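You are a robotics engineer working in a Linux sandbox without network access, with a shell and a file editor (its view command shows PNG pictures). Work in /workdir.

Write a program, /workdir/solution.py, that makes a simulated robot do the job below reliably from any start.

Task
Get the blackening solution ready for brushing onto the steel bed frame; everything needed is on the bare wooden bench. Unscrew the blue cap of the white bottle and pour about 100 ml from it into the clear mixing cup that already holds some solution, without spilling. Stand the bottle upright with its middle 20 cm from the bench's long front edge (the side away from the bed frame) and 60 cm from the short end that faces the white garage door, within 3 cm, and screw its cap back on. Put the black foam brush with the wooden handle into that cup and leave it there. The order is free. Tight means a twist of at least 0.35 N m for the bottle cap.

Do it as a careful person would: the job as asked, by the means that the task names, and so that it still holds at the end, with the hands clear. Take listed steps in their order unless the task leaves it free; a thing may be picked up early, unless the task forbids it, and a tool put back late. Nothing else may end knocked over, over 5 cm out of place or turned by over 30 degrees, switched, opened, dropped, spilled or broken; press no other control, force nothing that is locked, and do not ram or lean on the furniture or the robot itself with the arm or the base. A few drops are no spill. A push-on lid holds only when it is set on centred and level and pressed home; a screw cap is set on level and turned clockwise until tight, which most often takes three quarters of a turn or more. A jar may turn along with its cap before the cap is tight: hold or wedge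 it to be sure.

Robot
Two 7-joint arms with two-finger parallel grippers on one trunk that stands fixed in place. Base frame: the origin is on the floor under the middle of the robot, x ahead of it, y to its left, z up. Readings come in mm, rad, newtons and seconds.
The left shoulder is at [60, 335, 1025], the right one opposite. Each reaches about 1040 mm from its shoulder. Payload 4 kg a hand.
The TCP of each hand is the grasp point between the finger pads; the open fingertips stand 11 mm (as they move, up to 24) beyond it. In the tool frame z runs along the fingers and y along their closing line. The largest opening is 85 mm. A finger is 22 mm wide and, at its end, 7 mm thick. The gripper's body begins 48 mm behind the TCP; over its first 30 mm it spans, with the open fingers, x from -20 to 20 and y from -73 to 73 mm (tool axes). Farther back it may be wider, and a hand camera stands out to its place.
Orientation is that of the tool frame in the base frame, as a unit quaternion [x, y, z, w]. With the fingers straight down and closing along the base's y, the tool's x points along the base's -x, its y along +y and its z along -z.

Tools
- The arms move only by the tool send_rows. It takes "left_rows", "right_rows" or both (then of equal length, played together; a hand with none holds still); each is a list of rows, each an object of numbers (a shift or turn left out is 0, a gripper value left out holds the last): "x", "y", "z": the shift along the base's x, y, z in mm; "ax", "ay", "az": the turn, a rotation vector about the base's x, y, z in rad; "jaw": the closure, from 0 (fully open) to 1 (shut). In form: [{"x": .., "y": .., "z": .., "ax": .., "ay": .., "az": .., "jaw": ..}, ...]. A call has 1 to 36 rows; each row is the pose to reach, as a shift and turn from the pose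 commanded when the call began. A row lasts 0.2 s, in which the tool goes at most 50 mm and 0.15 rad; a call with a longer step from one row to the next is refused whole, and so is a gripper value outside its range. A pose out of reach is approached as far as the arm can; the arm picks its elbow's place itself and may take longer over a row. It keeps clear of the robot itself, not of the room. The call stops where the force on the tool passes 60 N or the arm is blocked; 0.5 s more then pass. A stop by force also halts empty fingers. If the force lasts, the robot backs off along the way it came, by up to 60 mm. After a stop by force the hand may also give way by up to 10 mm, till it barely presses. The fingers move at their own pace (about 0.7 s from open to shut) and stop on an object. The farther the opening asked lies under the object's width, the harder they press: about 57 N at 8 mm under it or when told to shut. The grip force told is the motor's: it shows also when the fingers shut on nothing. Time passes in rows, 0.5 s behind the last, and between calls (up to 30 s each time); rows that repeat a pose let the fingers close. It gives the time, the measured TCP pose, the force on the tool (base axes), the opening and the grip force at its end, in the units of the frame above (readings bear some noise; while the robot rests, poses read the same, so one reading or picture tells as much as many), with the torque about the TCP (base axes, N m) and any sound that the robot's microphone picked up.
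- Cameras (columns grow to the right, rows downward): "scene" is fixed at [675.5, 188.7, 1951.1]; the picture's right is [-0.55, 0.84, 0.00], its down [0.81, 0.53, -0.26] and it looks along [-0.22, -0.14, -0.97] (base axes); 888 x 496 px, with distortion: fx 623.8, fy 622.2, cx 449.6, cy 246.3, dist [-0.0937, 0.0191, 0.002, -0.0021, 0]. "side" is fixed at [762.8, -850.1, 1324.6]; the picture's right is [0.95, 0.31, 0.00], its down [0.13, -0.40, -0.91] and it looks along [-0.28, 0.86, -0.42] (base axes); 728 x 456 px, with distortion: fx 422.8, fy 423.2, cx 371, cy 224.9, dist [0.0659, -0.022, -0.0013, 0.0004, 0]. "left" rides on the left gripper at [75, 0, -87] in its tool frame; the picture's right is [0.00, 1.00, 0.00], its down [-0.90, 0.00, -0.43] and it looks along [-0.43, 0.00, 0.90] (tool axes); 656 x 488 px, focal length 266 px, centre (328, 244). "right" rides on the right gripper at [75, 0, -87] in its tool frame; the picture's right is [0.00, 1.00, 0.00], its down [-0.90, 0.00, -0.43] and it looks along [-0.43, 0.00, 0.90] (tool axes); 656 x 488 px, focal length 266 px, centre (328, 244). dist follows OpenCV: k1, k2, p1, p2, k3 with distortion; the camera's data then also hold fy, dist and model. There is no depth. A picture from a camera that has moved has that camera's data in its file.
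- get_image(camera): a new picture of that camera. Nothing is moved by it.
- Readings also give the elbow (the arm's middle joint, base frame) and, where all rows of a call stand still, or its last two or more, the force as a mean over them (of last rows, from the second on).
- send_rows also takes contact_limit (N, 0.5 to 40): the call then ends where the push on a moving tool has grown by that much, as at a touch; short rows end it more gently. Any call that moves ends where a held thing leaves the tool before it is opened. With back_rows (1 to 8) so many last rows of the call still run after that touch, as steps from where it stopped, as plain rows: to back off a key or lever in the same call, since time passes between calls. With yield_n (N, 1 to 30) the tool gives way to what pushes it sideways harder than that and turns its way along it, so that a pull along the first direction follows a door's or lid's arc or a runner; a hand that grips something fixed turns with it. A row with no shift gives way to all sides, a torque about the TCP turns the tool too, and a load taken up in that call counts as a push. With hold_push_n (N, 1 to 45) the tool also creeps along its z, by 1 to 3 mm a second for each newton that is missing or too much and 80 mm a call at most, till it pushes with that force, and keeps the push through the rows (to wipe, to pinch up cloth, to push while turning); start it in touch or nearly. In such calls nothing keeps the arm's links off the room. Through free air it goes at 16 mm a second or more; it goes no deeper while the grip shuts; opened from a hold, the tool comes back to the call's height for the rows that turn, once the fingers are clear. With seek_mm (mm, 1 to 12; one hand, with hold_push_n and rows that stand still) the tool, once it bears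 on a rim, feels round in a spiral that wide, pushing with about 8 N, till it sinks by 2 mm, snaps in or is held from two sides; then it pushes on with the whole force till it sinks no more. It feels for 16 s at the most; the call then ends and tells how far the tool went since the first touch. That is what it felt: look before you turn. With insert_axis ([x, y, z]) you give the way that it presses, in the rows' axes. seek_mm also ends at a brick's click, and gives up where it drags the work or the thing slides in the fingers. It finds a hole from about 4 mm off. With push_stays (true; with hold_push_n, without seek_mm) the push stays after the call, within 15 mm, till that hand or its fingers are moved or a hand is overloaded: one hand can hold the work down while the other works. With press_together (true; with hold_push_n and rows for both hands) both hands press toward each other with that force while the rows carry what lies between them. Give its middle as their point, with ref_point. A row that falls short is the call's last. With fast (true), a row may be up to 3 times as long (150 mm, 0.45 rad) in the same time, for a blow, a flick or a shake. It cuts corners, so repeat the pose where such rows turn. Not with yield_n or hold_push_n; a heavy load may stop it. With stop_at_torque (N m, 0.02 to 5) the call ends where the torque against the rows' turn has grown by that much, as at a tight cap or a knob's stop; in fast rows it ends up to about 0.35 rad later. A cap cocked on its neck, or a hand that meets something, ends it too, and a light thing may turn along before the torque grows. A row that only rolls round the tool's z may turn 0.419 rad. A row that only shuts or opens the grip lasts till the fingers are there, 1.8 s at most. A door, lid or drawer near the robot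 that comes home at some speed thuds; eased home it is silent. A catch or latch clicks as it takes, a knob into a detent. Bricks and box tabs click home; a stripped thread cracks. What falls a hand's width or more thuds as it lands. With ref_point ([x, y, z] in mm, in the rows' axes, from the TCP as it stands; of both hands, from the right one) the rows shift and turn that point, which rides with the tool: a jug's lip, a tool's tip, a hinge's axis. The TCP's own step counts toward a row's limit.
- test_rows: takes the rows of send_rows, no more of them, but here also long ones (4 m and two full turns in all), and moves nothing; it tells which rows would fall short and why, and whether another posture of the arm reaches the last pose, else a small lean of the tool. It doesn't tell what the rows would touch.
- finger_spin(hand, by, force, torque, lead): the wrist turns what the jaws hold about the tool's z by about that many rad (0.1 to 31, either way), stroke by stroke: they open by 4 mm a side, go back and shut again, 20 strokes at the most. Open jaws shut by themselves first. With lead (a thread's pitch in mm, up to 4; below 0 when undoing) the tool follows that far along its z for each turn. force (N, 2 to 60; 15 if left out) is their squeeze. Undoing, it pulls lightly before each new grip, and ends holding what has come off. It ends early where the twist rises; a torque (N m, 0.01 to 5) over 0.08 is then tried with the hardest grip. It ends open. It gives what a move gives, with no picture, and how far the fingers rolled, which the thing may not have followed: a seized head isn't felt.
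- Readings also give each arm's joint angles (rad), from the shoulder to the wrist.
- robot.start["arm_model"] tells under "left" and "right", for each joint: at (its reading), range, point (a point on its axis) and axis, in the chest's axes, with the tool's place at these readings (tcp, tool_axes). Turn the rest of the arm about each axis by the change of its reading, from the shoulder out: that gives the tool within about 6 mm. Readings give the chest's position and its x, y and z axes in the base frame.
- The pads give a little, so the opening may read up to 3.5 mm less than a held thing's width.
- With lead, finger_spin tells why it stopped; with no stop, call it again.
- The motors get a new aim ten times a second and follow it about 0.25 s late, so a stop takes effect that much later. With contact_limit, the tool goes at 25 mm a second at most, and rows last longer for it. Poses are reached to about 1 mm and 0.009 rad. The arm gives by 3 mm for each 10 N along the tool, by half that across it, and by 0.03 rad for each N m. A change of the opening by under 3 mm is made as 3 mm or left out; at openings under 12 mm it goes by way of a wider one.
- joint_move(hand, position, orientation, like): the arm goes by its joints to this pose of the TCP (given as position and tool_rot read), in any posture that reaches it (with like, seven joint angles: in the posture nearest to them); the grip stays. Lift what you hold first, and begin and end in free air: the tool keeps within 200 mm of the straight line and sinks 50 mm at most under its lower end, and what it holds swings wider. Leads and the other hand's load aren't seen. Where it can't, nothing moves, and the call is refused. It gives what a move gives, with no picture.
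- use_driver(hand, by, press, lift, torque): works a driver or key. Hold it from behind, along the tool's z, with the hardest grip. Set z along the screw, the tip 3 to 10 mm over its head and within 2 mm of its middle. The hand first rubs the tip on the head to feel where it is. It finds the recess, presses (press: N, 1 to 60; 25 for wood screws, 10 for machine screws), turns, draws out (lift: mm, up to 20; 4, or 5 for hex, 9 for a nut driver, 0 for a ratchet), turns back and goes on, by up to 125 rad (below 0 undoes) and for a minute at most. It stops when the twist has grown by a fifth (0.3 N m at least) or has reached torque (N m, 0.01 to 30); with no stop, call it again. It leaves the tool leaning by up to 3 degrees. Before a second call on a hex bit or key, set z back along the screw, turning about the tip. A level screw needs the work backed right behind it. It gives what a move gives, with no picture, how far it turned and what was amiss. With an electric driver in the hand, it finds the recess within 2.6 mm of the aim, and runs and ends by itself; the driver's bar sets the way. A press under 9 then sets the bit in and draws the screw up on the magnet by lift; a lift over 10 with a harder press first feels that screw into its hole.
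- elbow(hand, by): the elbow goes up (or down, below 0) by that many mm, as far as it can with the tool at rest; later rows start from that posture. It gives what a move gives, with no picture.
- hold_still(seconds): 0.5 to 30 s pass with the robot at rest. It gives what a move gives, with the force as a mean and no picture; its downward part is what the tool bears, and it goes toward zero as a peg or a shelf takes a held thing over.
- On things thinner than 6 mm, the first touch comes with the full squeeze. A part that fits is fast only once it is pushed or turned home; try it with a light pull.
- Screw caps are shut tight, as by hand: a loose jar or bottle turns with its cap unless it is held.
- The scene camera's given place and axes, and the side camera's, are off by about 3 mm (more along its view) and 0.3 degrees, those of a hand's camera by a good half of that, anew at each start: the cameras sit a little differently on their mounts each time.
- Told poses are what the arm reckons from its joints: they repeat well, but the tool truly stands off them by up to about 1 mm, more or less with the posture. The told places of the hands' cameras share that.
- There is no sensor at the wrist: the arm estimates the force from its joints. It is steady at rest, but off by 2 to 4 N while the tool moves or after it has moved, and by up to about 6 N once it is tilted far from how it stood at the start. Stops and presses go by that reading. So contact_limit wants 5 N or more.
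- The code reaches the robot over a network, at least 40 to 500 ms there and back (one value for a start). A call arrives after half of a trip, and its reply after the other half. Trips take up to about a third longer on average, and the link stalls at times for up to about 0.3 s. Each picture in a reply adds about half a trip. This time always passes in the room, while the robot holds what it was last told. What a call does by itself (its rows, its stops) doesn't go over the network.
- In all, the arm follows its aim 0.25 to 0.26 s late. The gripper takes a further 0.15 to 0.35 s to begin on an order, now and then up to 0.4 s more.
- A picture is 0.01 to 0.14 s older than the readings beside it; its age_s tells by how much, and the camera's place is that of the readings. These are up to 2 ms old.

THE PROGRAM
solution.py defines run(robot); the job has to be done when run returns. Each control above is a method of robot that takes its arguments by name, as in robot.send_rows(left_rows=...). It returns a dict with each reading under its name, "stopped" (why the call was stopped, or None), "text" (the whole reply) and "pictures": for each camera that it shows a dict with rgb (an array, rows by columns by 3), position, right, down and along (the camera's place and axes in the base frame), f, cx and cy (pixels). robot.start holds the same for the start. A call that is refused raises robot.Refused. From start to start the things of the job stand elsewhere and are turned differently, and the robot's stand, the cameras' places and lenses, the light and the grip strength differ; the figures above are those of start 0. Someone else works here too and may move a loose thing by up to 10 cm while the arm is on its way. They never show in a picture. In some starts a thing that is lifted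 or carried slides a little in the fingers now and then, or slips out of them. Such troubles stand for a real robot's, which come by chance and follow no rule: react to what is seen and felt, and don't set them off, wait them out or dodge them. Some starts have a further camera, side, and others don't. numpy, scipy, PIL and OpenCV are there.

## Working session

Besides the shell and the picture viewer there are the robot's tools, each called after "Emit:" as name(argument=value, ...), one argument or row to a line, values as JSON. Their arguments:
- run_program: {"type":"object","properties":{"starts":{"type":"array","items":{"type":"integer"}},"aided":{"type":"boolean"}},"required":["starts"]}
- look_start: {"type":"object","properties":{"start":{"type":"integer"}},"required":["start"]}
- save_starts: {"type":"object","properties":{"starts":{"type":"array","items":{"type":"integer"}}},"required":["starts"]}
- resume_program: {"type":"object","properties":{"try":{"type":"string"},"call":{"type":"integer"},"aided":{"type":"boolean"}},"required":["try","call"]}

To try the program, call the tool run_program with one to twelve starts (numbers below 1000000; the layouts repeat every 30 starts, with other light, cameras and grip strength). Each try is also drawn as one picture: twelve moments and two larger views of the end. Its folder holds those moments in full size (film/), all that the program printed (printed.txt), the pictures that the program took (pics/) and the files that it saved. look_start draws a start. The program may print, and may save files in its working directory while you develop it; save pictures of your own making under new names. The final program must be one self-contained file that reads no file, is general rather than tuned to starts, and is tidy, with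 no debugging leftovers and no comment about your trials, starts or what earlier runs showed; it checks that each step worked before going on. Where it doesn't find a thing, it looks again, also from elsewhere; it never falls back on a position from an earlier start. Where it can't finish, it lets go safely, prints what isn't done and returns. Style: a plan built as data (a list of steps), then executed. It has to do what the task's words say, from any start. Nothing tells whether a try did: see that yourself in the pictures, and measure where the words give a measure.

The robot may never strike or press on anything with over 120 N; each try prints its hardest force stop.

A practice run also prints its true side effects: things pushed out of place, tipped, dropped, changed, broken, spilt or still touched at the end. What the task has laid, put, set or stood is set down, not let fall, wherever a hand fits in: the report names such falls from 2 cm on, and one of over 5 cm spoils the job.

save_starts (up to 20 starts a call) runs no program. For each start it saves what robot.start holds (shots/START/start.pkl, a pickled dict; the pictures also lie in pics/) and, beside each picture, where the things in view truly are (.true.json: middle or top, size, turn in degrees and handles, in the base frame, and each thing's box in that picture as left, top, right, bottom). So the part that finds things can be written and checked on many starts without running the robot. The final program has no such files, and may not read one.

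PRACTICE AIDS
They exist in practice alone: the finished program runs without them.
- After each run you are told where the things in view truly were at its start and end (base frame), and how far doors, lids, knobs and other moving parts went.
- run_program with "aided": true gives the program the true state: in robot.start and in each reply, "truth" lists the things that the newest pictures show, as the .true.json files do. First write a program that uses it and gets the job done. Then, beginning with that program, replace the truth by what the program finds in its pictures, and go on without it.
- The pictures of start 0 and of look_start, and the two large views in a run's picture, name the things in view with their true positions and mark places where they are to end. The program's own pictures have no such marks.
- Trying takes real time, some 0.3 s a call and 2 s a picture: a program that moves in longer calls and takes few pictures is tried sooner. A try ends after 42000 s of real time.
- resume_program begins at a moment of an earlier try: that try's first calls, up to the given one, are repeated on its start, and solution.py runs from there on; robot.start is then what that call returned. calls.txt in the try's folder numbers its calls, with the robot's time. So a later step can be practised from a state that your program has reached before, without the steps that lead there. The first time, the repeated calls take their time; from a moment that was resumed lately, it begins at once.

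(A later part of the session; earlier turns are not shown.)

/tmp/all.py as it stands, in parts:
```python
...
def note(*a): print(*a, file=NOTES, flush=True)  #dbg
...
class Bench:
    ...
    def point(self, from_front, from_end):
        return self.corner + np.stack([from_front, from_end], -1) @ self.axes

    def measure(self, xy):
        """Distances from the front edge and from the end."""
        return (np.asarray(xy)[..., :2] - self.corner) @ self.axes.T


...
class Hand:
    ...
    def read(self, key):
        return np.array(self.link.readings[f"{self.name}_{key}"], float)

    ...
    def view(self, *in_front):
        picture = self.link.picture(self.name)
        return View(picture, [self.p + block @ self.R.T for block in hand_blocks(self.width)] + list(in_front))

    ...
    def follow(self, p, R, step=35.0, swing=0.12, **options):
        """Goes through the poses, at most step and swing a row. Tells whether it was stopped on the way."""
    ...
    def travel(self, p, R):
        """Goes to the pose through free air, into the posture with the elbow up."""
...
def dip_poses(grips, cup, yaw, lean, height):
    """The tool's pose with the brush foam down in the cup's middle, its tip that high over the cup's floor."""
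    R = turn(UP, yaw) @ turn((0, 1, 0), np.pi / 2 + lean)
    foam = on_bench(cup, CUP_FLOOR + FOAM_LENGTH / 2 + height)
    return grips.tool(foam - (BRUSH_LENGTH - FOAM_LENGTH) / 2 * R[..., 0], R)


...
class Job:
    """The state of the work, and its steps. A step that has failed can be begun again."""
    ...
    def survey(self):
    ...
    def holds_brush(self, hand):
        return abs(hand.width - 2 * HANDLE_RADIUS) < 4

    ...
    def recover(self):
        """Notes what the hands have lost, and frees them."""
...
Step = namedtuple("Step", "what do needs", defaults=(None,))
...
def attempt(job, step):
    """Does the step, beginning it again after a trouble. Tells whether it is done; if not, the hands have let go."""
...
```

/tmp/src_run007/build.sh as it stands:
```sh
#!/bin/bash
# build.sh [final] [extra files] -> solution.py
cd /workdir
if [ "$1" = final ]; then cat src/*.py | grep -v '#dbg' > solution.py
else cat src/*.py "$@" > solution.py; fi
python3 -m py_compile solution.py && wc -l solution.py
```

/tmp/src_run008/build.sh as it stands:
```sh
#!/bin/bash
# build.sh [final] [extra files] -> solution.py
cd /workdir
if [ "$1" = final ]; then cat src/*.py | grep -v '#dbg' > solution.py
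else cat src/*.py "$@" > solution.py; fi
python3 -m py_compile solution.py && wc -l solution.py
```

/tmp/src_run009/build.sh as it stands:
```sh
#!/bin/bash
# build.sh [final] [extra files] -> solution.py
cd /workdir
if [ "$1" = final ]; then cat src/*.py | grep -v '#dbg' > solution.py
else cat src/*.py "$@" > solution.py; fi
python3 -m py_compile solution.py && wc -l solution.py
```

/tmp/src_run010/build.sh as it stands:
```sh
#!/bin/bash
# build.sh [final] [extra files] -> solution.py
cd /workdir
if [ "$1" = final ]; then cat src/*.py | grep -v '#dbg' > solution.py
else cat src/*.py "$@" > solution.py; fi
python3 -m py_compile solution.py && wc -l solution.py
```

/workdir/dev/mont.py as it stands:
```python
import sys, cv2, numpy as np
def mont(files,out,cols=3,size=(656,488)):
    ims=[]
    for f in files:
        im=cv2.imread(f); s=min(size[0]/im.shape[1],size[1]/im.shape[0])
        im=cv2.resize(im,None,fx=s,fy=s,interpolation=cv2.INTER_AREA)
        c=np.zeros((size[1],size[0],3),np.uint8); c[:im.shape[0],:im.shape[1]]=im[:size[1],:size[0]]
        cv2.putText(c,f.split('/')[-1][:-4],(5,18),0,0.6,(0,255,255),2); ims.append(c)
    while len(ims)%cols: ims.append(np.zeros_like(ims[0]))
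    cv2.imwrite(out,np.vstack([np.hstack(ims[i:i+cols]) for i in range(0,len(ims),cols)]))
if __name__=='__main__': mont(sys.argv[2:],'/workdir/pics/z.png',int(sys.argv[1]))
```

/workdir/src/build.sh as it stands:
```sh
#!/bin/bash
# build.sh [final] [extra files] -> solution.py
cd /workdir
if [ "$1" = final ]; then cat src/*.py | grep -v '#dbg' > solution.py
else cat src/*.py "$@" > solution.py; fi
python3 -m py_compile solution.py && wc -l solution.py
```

```bash
cd /workdir && for s in 28 0 20; do echo "=== $s"; cut -c1-150 runs/013_start$s/notes.txt | tail -n +5 | grep -v "far"; done
```

```text
=== 28
t 0 ===== take the brush
left travel [ 365.07  545.09 1154.9 ] cost 0.22 0.0 0.0 1 [-0.61  0.14  0.    1.36 -0.    1.64  2.39]
right travel [ 364.93 -544.91 1154.9 ] cost 0.21 0.0 0.0 1 [-0.61  0.14 -0.    1.36 -0.    1.64  2.39]
brush plan 0.86 2 right [ 1.99  0.   20.19] [ 0.97  0.   -0.22] [-83.98 -56.1    0.7 ] [0.62 0.   0.79]
right travel [ 750.07 -279.27  925.62] cost 0.58 0.0 0.0 1 [-0.02  0.97 -0.    0.71 -0.21  1.37 -1.97]
brush near [ 754.14 -258.55    4.27] 0.48
TROUBLE the brush is not under the hand
t 28 ===== take the brush
right travel [ 364.93 -544.91 1154.9 ] cost 0.29 0.0 0.0 1 [-0.61  0.14 -0.    1.36  0.    1.64 -1.97]
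brush plan 0.86 2 right [ 1.99  0.   20.19] [ 0.97  0.   -0.22] [-83.98 -56.1    0.7 ] [0.62 0.   0.79]
right travel [ 750.07 -279.27  925.62] cost 0.29 0.0 0.0 1 [-0.02  0.97 -0.    0.71 -0.21  1.37 -1.97]
brush near [ 754.45 -257.23    4.27] 0.54
handle [-0.2  -0.17  0.21] [ 750.65 -265.32    4.26] 0.29306903195782813
brush width 9.9 [ 753.4 -259.2  828.6]
left travel [ 642.95 -176.68  902.06] cost 0.57 0.0 110.0 1 [ 0.48  0.79  0.    1.17 -1.01  0.77  1.47]
taken over 9.9 9.9 [ 0.4 -5.   2.9] [ 1.  -0.9 -0.7]
right travel [ 364.93 -544.91 1154.9 ] cost 0.24 0.0 0.0 1 [-0.61  0.14 -0.    1.36  0.    1.64 -1.24]
X move 0 t 70.0 [ 662.5 -253.3  861.4] 9.9 54.0 
X move 1 t 72.5 [ 633.2 -213.8  869.9] 9.9 53.7 
X move 2 t 75.5 [ 632.3 -304.2  870.3] 9.9 54.1 
X move 3 t 78.6 [ 662.3 -223.3  850.1] 9.9 53.1 
X move 4 t 81.3 [ 642.4 -284.   870.7] 9.9 54.2 
X move 5 t 83.4 [ 662.4 -253.3  859.4] 9.9 53.3 
X move 6 t 85.9 [ 632.3 -213.7  870.7] 9.9 53.7 
X move 7 t 89.2 [ 632.3 -304.2  870.1] 3.5 33.5 
t 93 ===== dip the brush
left travel [ 365.07  545.09 1154.9 ] cost 0.72 110.0 50.0 1 [-0.61  0.16  0.    1.17 -0.    1.81  1.49]
brush plan 0.65 1 right [ 1.99  0.   20.19] [ 0.97  0.   -0.22] [33.18 24.19  0.  ] [0.62 0.   0.79]
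right travel [ 649.82 -361.26  925.62] cost 0.23 0.0 0.0 1 [-0.16  0.83 -0.    1.   -0.21  1.41 -1.11]
brush near [ 641.85 -340.72    4.96] 0.50
handle [ 0.15 -0.65 -0.29] [ 641.97 -346.69    4.94] 0.2937662816744985
brush width 9.9 [ 642.3 -343.3  828.1]
left travel [ 641.07 -176.34  901.16] cost 0.57 0.0 110.0 1 [ 0.48  0.78  0.    1.19 -1.02  0.76  1.46]
taken over 9.7 9.9 [ 2.7 -3.3  3.4] [-2.8 -1.1 -0.3]
right travel [ 364.93 -544.91 1154.9 ] cost 0.24 0.0 0.0 1 [-0.61  0.14 -0.    1.36  0.    1.64 -1.17]
dip left 0.5055465860326664 3.141592653589793 0.0
left travel [ 750.62  154.59 1102.5 ] cost 0.96 260.0 50.0 2 [0.34 0.54 0.   1.   0.25 0.98 2.73]
joint_move refused [ 0.61  0.89  0.12  0.68 -0.83  0.99  1.01] [ 0.57  0.71 -0.2   0.97  0.15  0.44  2.59]
posture off [ 0.67  0.7   0.04  0.98 -0.19  0.44  2.81] [ 0.57  0.71 -0.2   0.97  0.15  0.44  2.59]
bare at cup 0.00
bare at cup 0.00
dipped False [ 0.08  0.31 -0.4 ] 9.7
left travel [ 365.07  545.09 1154.9 ] cost 0.38 50.0 0.0 1 [-0.61  0.14  0.    1.36 -0.    1.64  2.39]
dipped score 0.02
t 168 END
=== 0
t 0 ===== take the brush
left travel [ 365.27  545.09 1154.7 ] cost 0.19 0.0 0.0 1 [-0.61  0.14  0.    1.36 -0.    1.64  2.39]
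right travel [ 365.13 -544.91 1154.7 ] cost 0.28 0.0 0.0 1 [-0.61  0.14 -0.    1.36 -0.    1.64  2.39]
brush plan 0.82 2 right [ 1.99  0.   20.19] [ 0.97  0.   -0.22] [5.21 3.94 2.09] [0.62 0.   0.79]
right travel [ 588.92 -325.24  925.62] cost 0.55 0.0 0.0 1 [-0.08  0.51 -0.    1.61 -0.2   0.86 -2.3 ]
brush near [ 598.5  -314.37    3.8 ] 0.52
handle [ 0.38 -0.82  0.41] [ 589.33 -321.65    3.78] 0.30827028596058736
brush width 10.0 [ 597.4 -316.4  828.8]
left travel [ 484.67 -250.72  902.02] cost 0.65 0.0 0.0 2 [ 1.18  0.8   0.    1.56 -1.63 -0.58  1.1 ]
taken over 10.0 10.0 [-0.4 -3.5  0.3] [ 1.2  1.9 -1.9]
right travel [ 365.13 -544.91 1154.7 ] cost 0.23 0.0 0.0 1 [-0.61  0.14 -0.    1.36  0.    1.64 -0.54]
X move 0 t 68.7 [ 557.2 -280.4  859.5] 5.2 53.0 
t 72 ===== dip the brush
left travel [ 365.27  545.09 1154.7 ] cost 1.06 0.0 0.0 2 [-0.61  0.14  0.    1.36 -0.    1.64  1.24]
brush plan 0.59 1 right [ 1.99  0.   20.19] [ 0.97  0.   -0.22] [ 24.59 -11.9    0.  ] [0.62 0.   0.79]
right travel [ 611.54 -304.55  925.62] cost 0.23 0.0 0.0 1 [-0.    0.83 -0.    1.   -0.09  1.52 -0.4 ]
brush near [ 595.2  -298.78    5.87] 0.56
handle [0.17 0.37 0.51] [ 601.37 -301.35    5.88] 0.3588198621545752
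brush width 10.0 [ 597.4 -299.7  829.2]
left travel [ 485.16 -249.9   901.28] cost 0.63 0.0 0.0 2 [ 1.17  0.8   0.    1.57 -1.61 -0.57  1.09]
taken over 9.5 10.0 [ 0.2 -1.   2.2] [-0.6  0.9 -1.4]
right travel [ 365.13 -544.91 1154.7 ] cost 0.23 0.0 0.0 1 [-0.61  0.14 -0.    1.36  0.    1.64 -0.4 ]
dip left 0.4941846518170705 3.351032163829113 0.0
left travel [ 564.75  338.86 1102.5 ] cost 2.37 0.0 0.0 1 [0.1  0.05 0.   1.84 0.32 0.64 2.64]
joint_move refused [ 1.08  1.01  0.01  1.33 -1.61 -0.49  1.16] [ 0.59  0.53  0.    1.58 -0.65  0.07  1.9 ]
posture off [ 0.57  0.53 -0.03  1.58 -0.49  0.06  1.75] [ 0.59  0.53  0.    1.58 -0.65  0.07  1.9 ]
bare at cup 0.00
bare at cup 0.00
dipped False [ 0.05 -0.36 -0.6 ] 9.5
left travel [ 365.27  545.09 1154.7 ] cost 0.27 50.0 0.0 1 [-0.61  0.14  0.    1.36 -0.    1.64  2.29]
dipped score 0.06
t 151 END
=== 20
t 0 ===== take the brush
right travel [ 364.93 -544.81 1154.8 ] cost 0.31 0.0 0.0 1 [-0.61  0.14 -0.    1.36 -0.    1.64  2.39]
left travel [ 365.07  545.19 1154.8 ] cost 0.26 0.0 0.0 1 [-0.61  0.14  0.    1.36 -0.    1.64  2.39]
brush plan 0.74 2 right [-0.    0.   18.35] [1. 0. 0.] [55.89  8.52  0.  ] [0.37 0.   0.93]
right travel [ 606.93 -207.79  926.35] cost 0.48 0.0 0.0 1 [ 0.22  0.69 -0.    1.25  0.    1.2  -0.96]
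brush near [ 602.1  -206.43    5.56] 0.65
handle [0.3  0.03 0.55] [ 609.54 -212.47    5.54] 0.367696218947606
brush width 10.0 [ 602.5 -206.4  827.2]
left travel [548.33 -94.45 876.88] cost 0.97 0.0 260.0 1 [ 0.69  0.25  0.    1.93  0.21 -0.22 -0.19]
taken over 10.0 10.0 [3.5 3.5 0. ] [-0.4 -0.3 -0.6]
right travel [ 364.93 -544.81 1154.8 ] cost 0.28 0.0 0.0 1 [-0.61  0.14 -0.    1.36  0.    1.64 -0.92]
X move 0 t 65.8 [ 616.4 -156.9  859.2] 10.0 64.2 
X move 1 t 68.1 [ 586.9 -116.5  869.9] 10.0 65.1 
X move 2 t 71.2 [ 585.8 -207.2  869.4] 10.0 64.7 
X move 3 t 74.2 [ 616.4 -126.9  850.1] 10.0 64.5 
X move 4 t 76.7 [ 596.6 -187.   870. ] 10.0 64.6 
X move 5 t 78.7 [ 615.9 -156.4  858.7] 10.0 65.0 
X move 6 t 81.0 [ 586.3 -116.7  870.2] 10.0 65.1 
X move 7 t 84.3 [ 586.2 -207.3  869.4] 10.0 65.3 
X move 8 t 87.3 [ 616.6 -126.   849.5] 10.0 64.3 
X move 9 t 89.8 [ 596.4 -187.2  870.3] 10.0 65.3 
X move 10 t 91.8 [ 616.5 -156.6  858.4] 10.0 64.7 
X move 11 t 94.1 [ 586.  -116.5  870. ] 10.0 64.7 
left stopped: stopped in row 11 (left hand): the held thing left the tool; the commanded pose is now the measured one [ 585.9 -207.6  869.8] [4.5 5.7 
X move 12 t 97.3 [ 585.9 -207.6  869.8] 0.0 52.1 LOST
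t 100 ===== dip the brush
left travel [ 365.07  545.19 1154.8 ] cost 0.77 180.0 0.0 1 [-0.61  0.14  0.    1.36  0.    1.64 -0.05]
brush plan 0.65 1 right [ 1.99  0.   20.19] [ 0.97  0.   -0.22] [  7.54 -19.    -0.35] [0.62 0.   0.79]
right travel [ 633.71 -251.34  925.62] cost 0.25 0.0 0.0 1 [ 0.05  0.87 -0.    0.93 -0.16  1.51 -0.75]
brush near [ 616.94 -239.74    5.58] 0.49
handle [ 0.44 -0.38  0.71] [ 625.9  -245.02    5.58] 0.2842523424542597
brush width 10.0 [ 618.9 -241.5  828.9]
left travel [ 554.16 -131.24  901.93] cost 0.75 0.0 110.0 1 [ 0.58  0.5   0.    1.73  1.74 -0.38 -1.44]
taken over 10.0 10.0 [2.1 5.3 1. ] [-0.8 -0.4  0.5]
right travel [ 364.93 -544.81 1154.8 ] cost 0.23 0.0 0.0 1 [-0.61  0.14 -0.    1.36  0.    1.64 -0.99]
dip left 0.5018280907800429 3.351032163829113 0.0
left travel [ 558.5   349.31 1102.5 ] cost 1.16 110.0 50.0 2 [0.07 0.01 0.   1.72 0.24 0.78 2.75]
joint_move refused [ 0.65  0.72 -0.01  1.53  1.67 -0.32 -1.41] [ 0.38  0.45 -0.08  1.53  1.15  0.04  0.03]
posture off [ 0.6   0.45  0.26  1.54  1.7  -0.09 -0.63] [ 0.38  0.45 -0.08  1.53  1.15  0.04  0.03]
joint_move refused [ 0.6   0.45  0.26  1.54  1.7  -0.09 -0.63] [0.07 0.01 0.   1.72 0.24 0.78 2.75]
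posture off [ 1.51  0.33  1.87  1.75  2.67 -0.85  0.27] [0.07 0.01 0.   1.72 0.24 0.78 2.75]
bare at cup 0.00
bare at cup 0.00
dipped False [-0.2  -0.41 -0.3 ] 9.5
left travel [ 365.07  545.19 1154.8 ] cost 0.56 50.0 0.0 1 [-0.61  0.14  0.    1.36 -0.    1.64  0.4 ]
dipped score 0.01
t 185 END
```

```bash
cd /workdir && ls runs/013_start12/pics/*.png | xargs -n1 basename | tr '\n' ' '; echo; ls runs/013_start0/pics/*.png | xargs -n1 basename | tr '\n' ' '; echo; ls runs/013_start20/pics/*.png | xargs -n1 basename | tr '\n' ' '; echo; cat runs/013_start0/calls.txt | head -50 | cut -c1-200
```

```text
000_left.png 000_right.png 000_scene.png 000_side.png 001_scene.png 002_left.png 003_right.png 007_scene.png 011_right.png 014_right.png 024_left.png 031_left.png 033_left.png 035_left.png 038_left.png 039_left.png 040_right.png 041_scene.png 043_scene.png 048_scene.png 052_right.png 056_right.png 065_left.png 067_left.png 068_right.png 069_scene.png 071_scene.png 080_scene.png 083_right.png 087_right.png 096_left.png 108_scene.png 109_left.png 111_scene.png 116_left.png 119_scene.png 
000_left.png 000_right.png 000_scene.png 000_side.png 001_scene.png 002_left.png 003_right.png 007_scene.png 013_right.png 017_right.png 027_left.png 033_left.png 036_left.png 037_left.png 038_right.png 039_scene.png 041_scene.png 045_scene.png 049_right.png 053_right.png 062_left.png 072_scene.png 073_left.png 075_scene.png 080_left.png 084_scene.png 
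000_left.png 000_right.png 000_scene.png 000_side.png 001_scene.png 002_left.png 003_right.png 010_scene.png 016_right.png 020_right.png 030_left.png 037_left.png 039_left.png 042_left.png 044_left.png 047_left.png 049_left.png 051_left.png 054_left.png 056_left.png 059_left.png 061_left.png 063_left.png 066_left.png 068_left.png 069_left.png 070_right.png 071_scene.png 073_scene.png 078_scene.png 081_right.png 085_right.png 095_left.png 108_scene.png 109_left.png 111_scene.png 116_left.png 121_scene.png 
1 0.2 s get_image
2 0.7 s get_image
3 1.1 s get_image
4 6.8 s joint_move
5 10.8 s joint_move
6 11.0 s get_image
7 14.6 s send_rows
8 22.2 s joint_move
9 29.9 s joint_move
10 30.2 s get_image
11 32.4 s send_rows
12 35.3 s send_rows
13 35.6 s get_image
14 37.9 s send_rows
15 42.6 s send_rows
16 44.4 s send_rows
17 49.1 s joint_move
18 54.1 s joint_move
19 56.5 s send_rows
20 56.8 s get_image
21 59.5 s send_rows
22 61.4 s send_rows
23 63.6 s send_rows
24 66.7 s joint_move
25 66.9 s get_image
26 68.7 s send_rows
27 68.9 s get_image
28 69.3 s get_image
29 69.7 s get_image
30 70.2 s get_image
31 72.3 s send_rows
32 72.6 s get_image
33 76.8 s joint_move
34 81.7 s joint_move
35 82.0 s get_image
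36 84.8 s send_rows
37 87.6 s joint_move
38 87.9 s get_image
39 90.1 s send_rows
40 93.0 s send_rows
41 93.3 s get_image
42 95.8 s send_rows
43 97.5 s send_rows
44 99.2 s send_rows
45 104.0 s joint_move
46 109.0 s joint_move
47 111.5 s send_rows
48 111.7 s get_image
49 114.2 s send_rows
50 116.4 s send_rows
```

```bash
cd /workdir && python3 dev/mont.py 3 runs/013_start12/pics/{024,031,033,035,038,039}_left.png runs/013_start0/pics/{027,033,036}_left.png
```

```text
(no output)
```

View /workdir/pics/z.png

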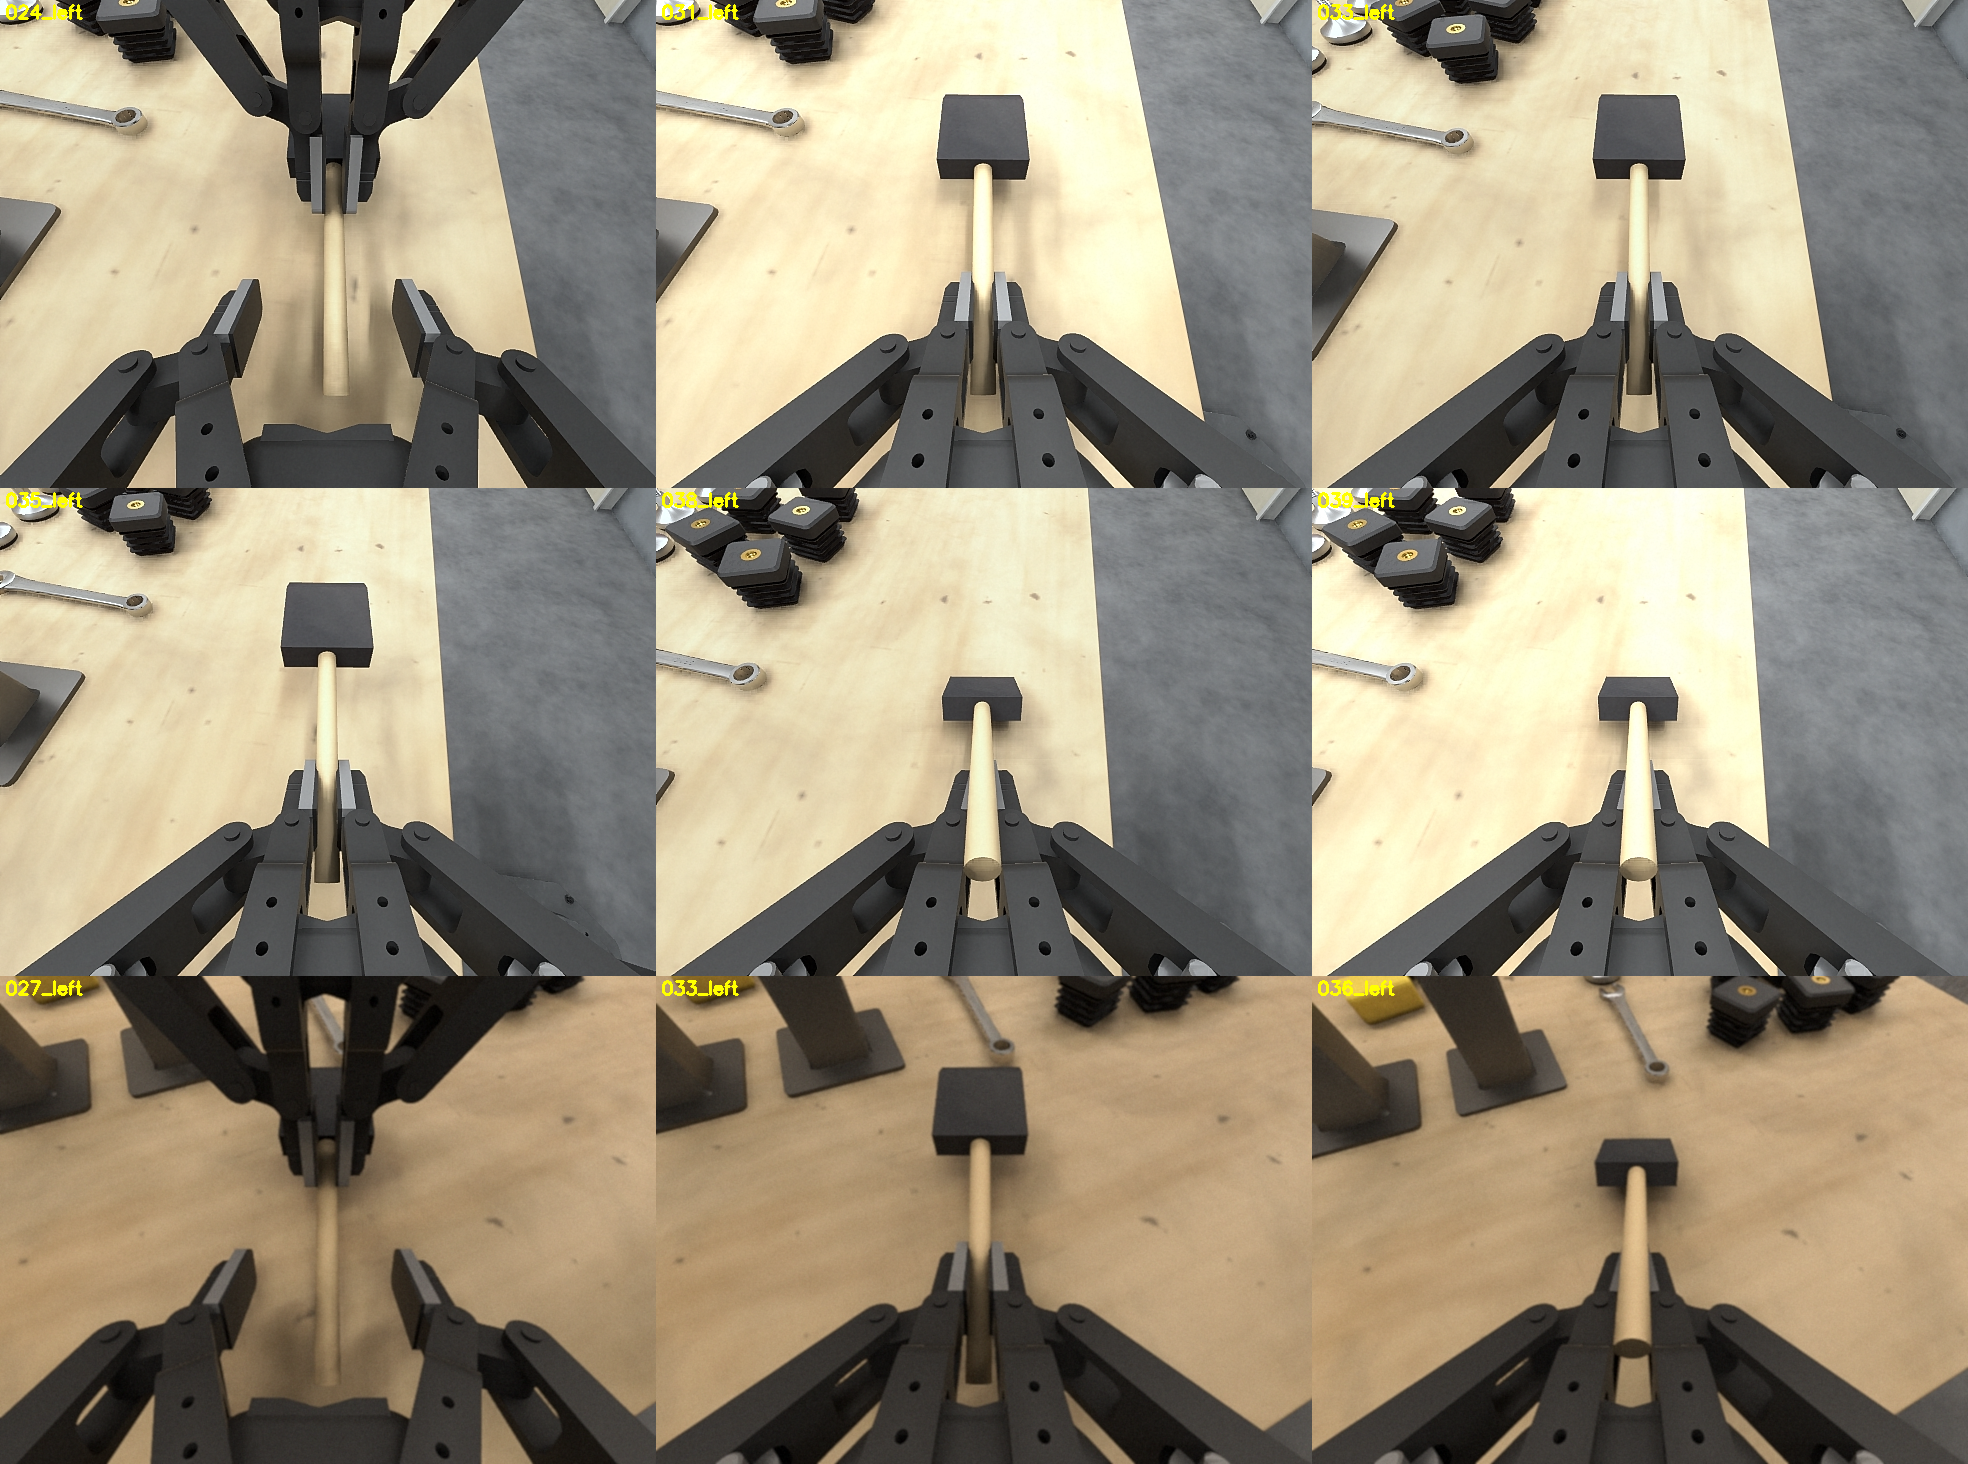

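```bash
cd /workdir && cat > dev/q1.py <<'E'
import sys,glob,cv2,numpy as np
rows=[]
for s in sys.argv[1:]:
    fs=sorted(glob.glob('/workdir/runs/013_start%s/pics/*_left.png'%s))[2:]
    ims=[]
    for f in fs[:28]:
        im=cv2.imread(f)[40:420,268:388].copy(); cv2.putText(im,f.split('/')[-1][:3],(2,14),0,0.5,(0,255,255),1); ims.append(im)
    while len(ims)<28: ims.append(np.zeros_like(ims[0]))
    rows.append(np.hstack(ims))
im=np.vstack(rows); cv2.imwrite('/workdir/pics/z.png',cv2.resize(im,None,fx=0.6,fy=0.6,interpolation=cv2.INTER_AREA))
E
python3 dev/q1.py 10 20 28 25 12 0
```

```text
(no output)
```

View /workdir/pics/z.png

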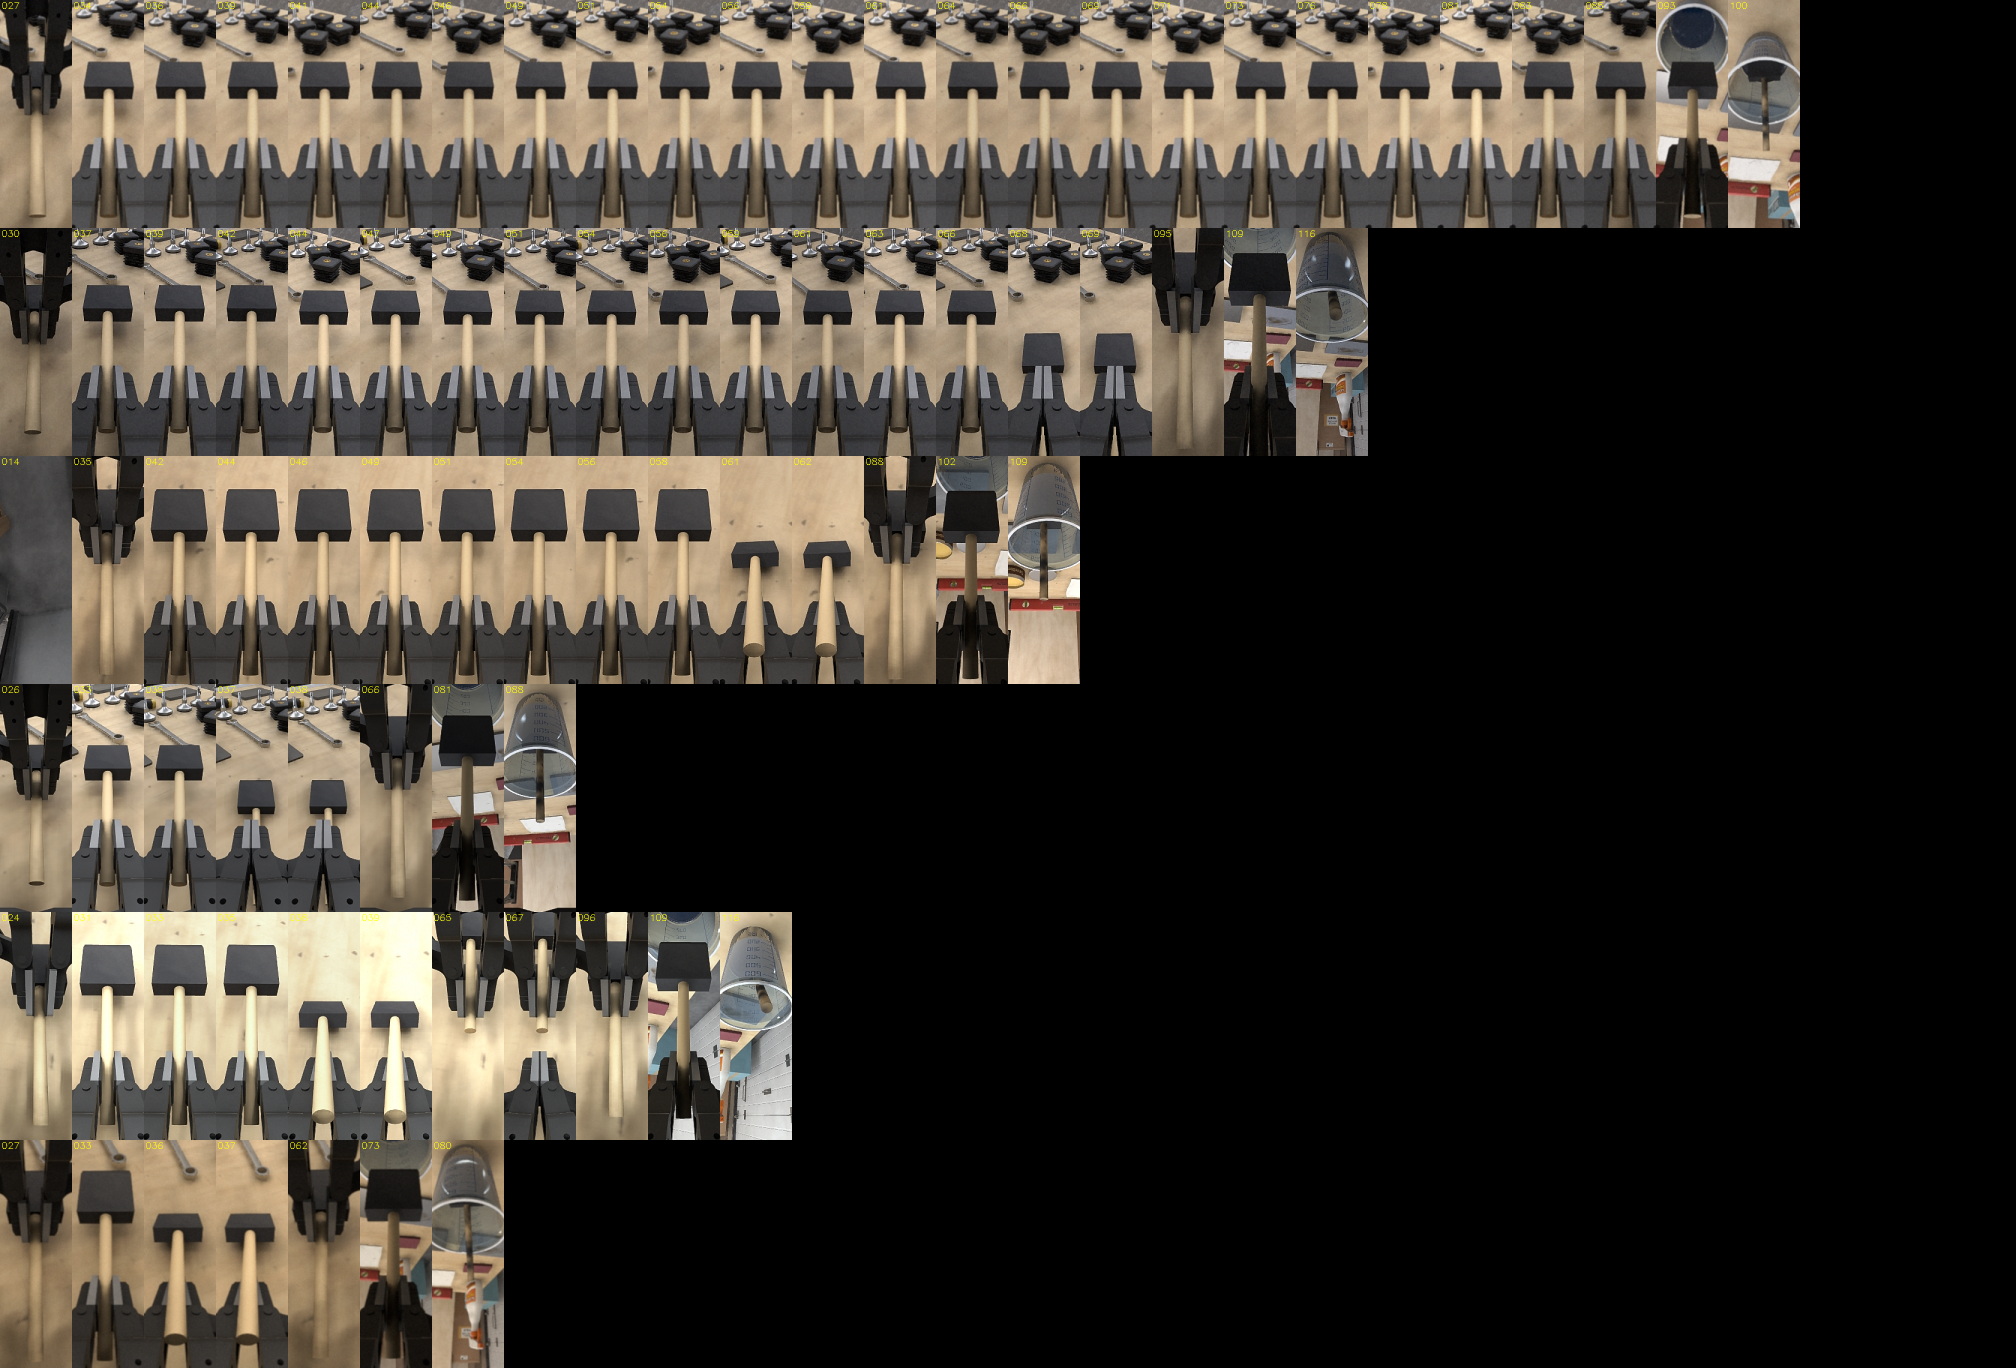

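```bash
cd /workdir && python3 dev/mont.py 3 runs/013_start12/pics/{056_right,065_left,068_right}.png runs/013_start20/pics/{095_left,109_left}.png runs/013_start25/pics/081_left.png
```

```text
(no output)
```

View /workdir/pics/z.png

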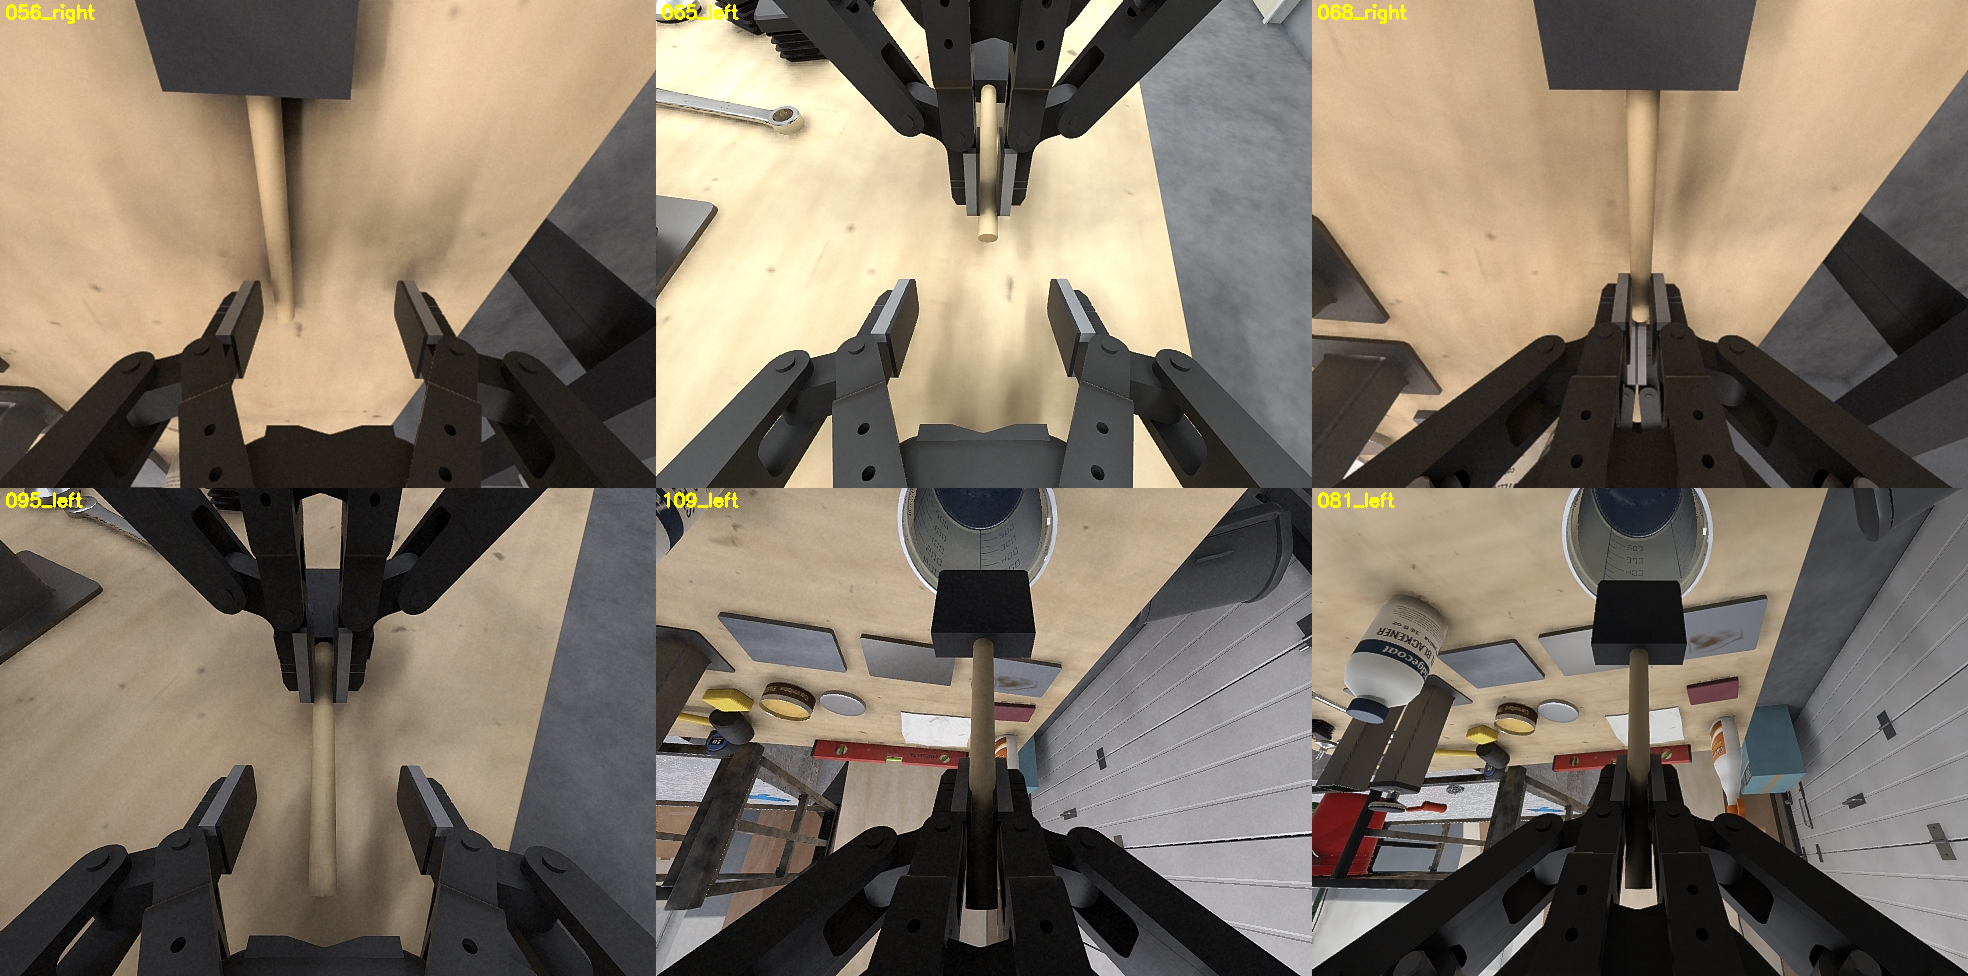

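```bash
cd /workdir && cat > dev/x_hang.py <<'E'


def run(robot):
    job = Job(robot)
    job.survey()
    for k in range(2):
        attempt(job, Step("take the brush", Job.take_brush))
        hand, grip, home, _ = job.brush_hold
        xy = job.room.bench.point(140.0, job.room.bench.measure(home)[1])
        back = hand.arm.shoulder[:2] - xy
        try:
            hand.view()
            hand.travel(*dip_poses(grip, xy, np.arctan2(back[1], back[0]), 0.0, 30))
        except Trouble as trouble:
            note("X LOST in travel", trouble)
            job.recover()
            continue
        home, R = hand.p, hand.R
        hand.view()
        for j, off in enumerate([(0, 0, 20), (-30, 40, 30), (-30, -50, 30), (0, 30, 10), (-20, -30, 30)] * 6 + [(0, 0, 0)]):
            stopped = hand.follow([home + off], R, step=10)
            hand.view()
            note("X move", j, "t %.1f" % job.link.readings["clock"], hand.p, hand.width, hand.read("grasp_force"), "LOST" if stopped else "")
            if stopped or not job.holds_brush(hand):
                job.recover()
                break
        else:
            break
    attempt(job, Step("dip the brush", Job.dip_brush))
    note("t %.0f" % job.link.readings["clock"], "END")
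E
src/build.sh dev/x_hang.py; python3 dev/mont.py 2 runs/013_start12/pics/{048_scene,052_right}.png runs/013_start28/pics/01[0-3]_right.png
```

```text
2141 solution.py
```

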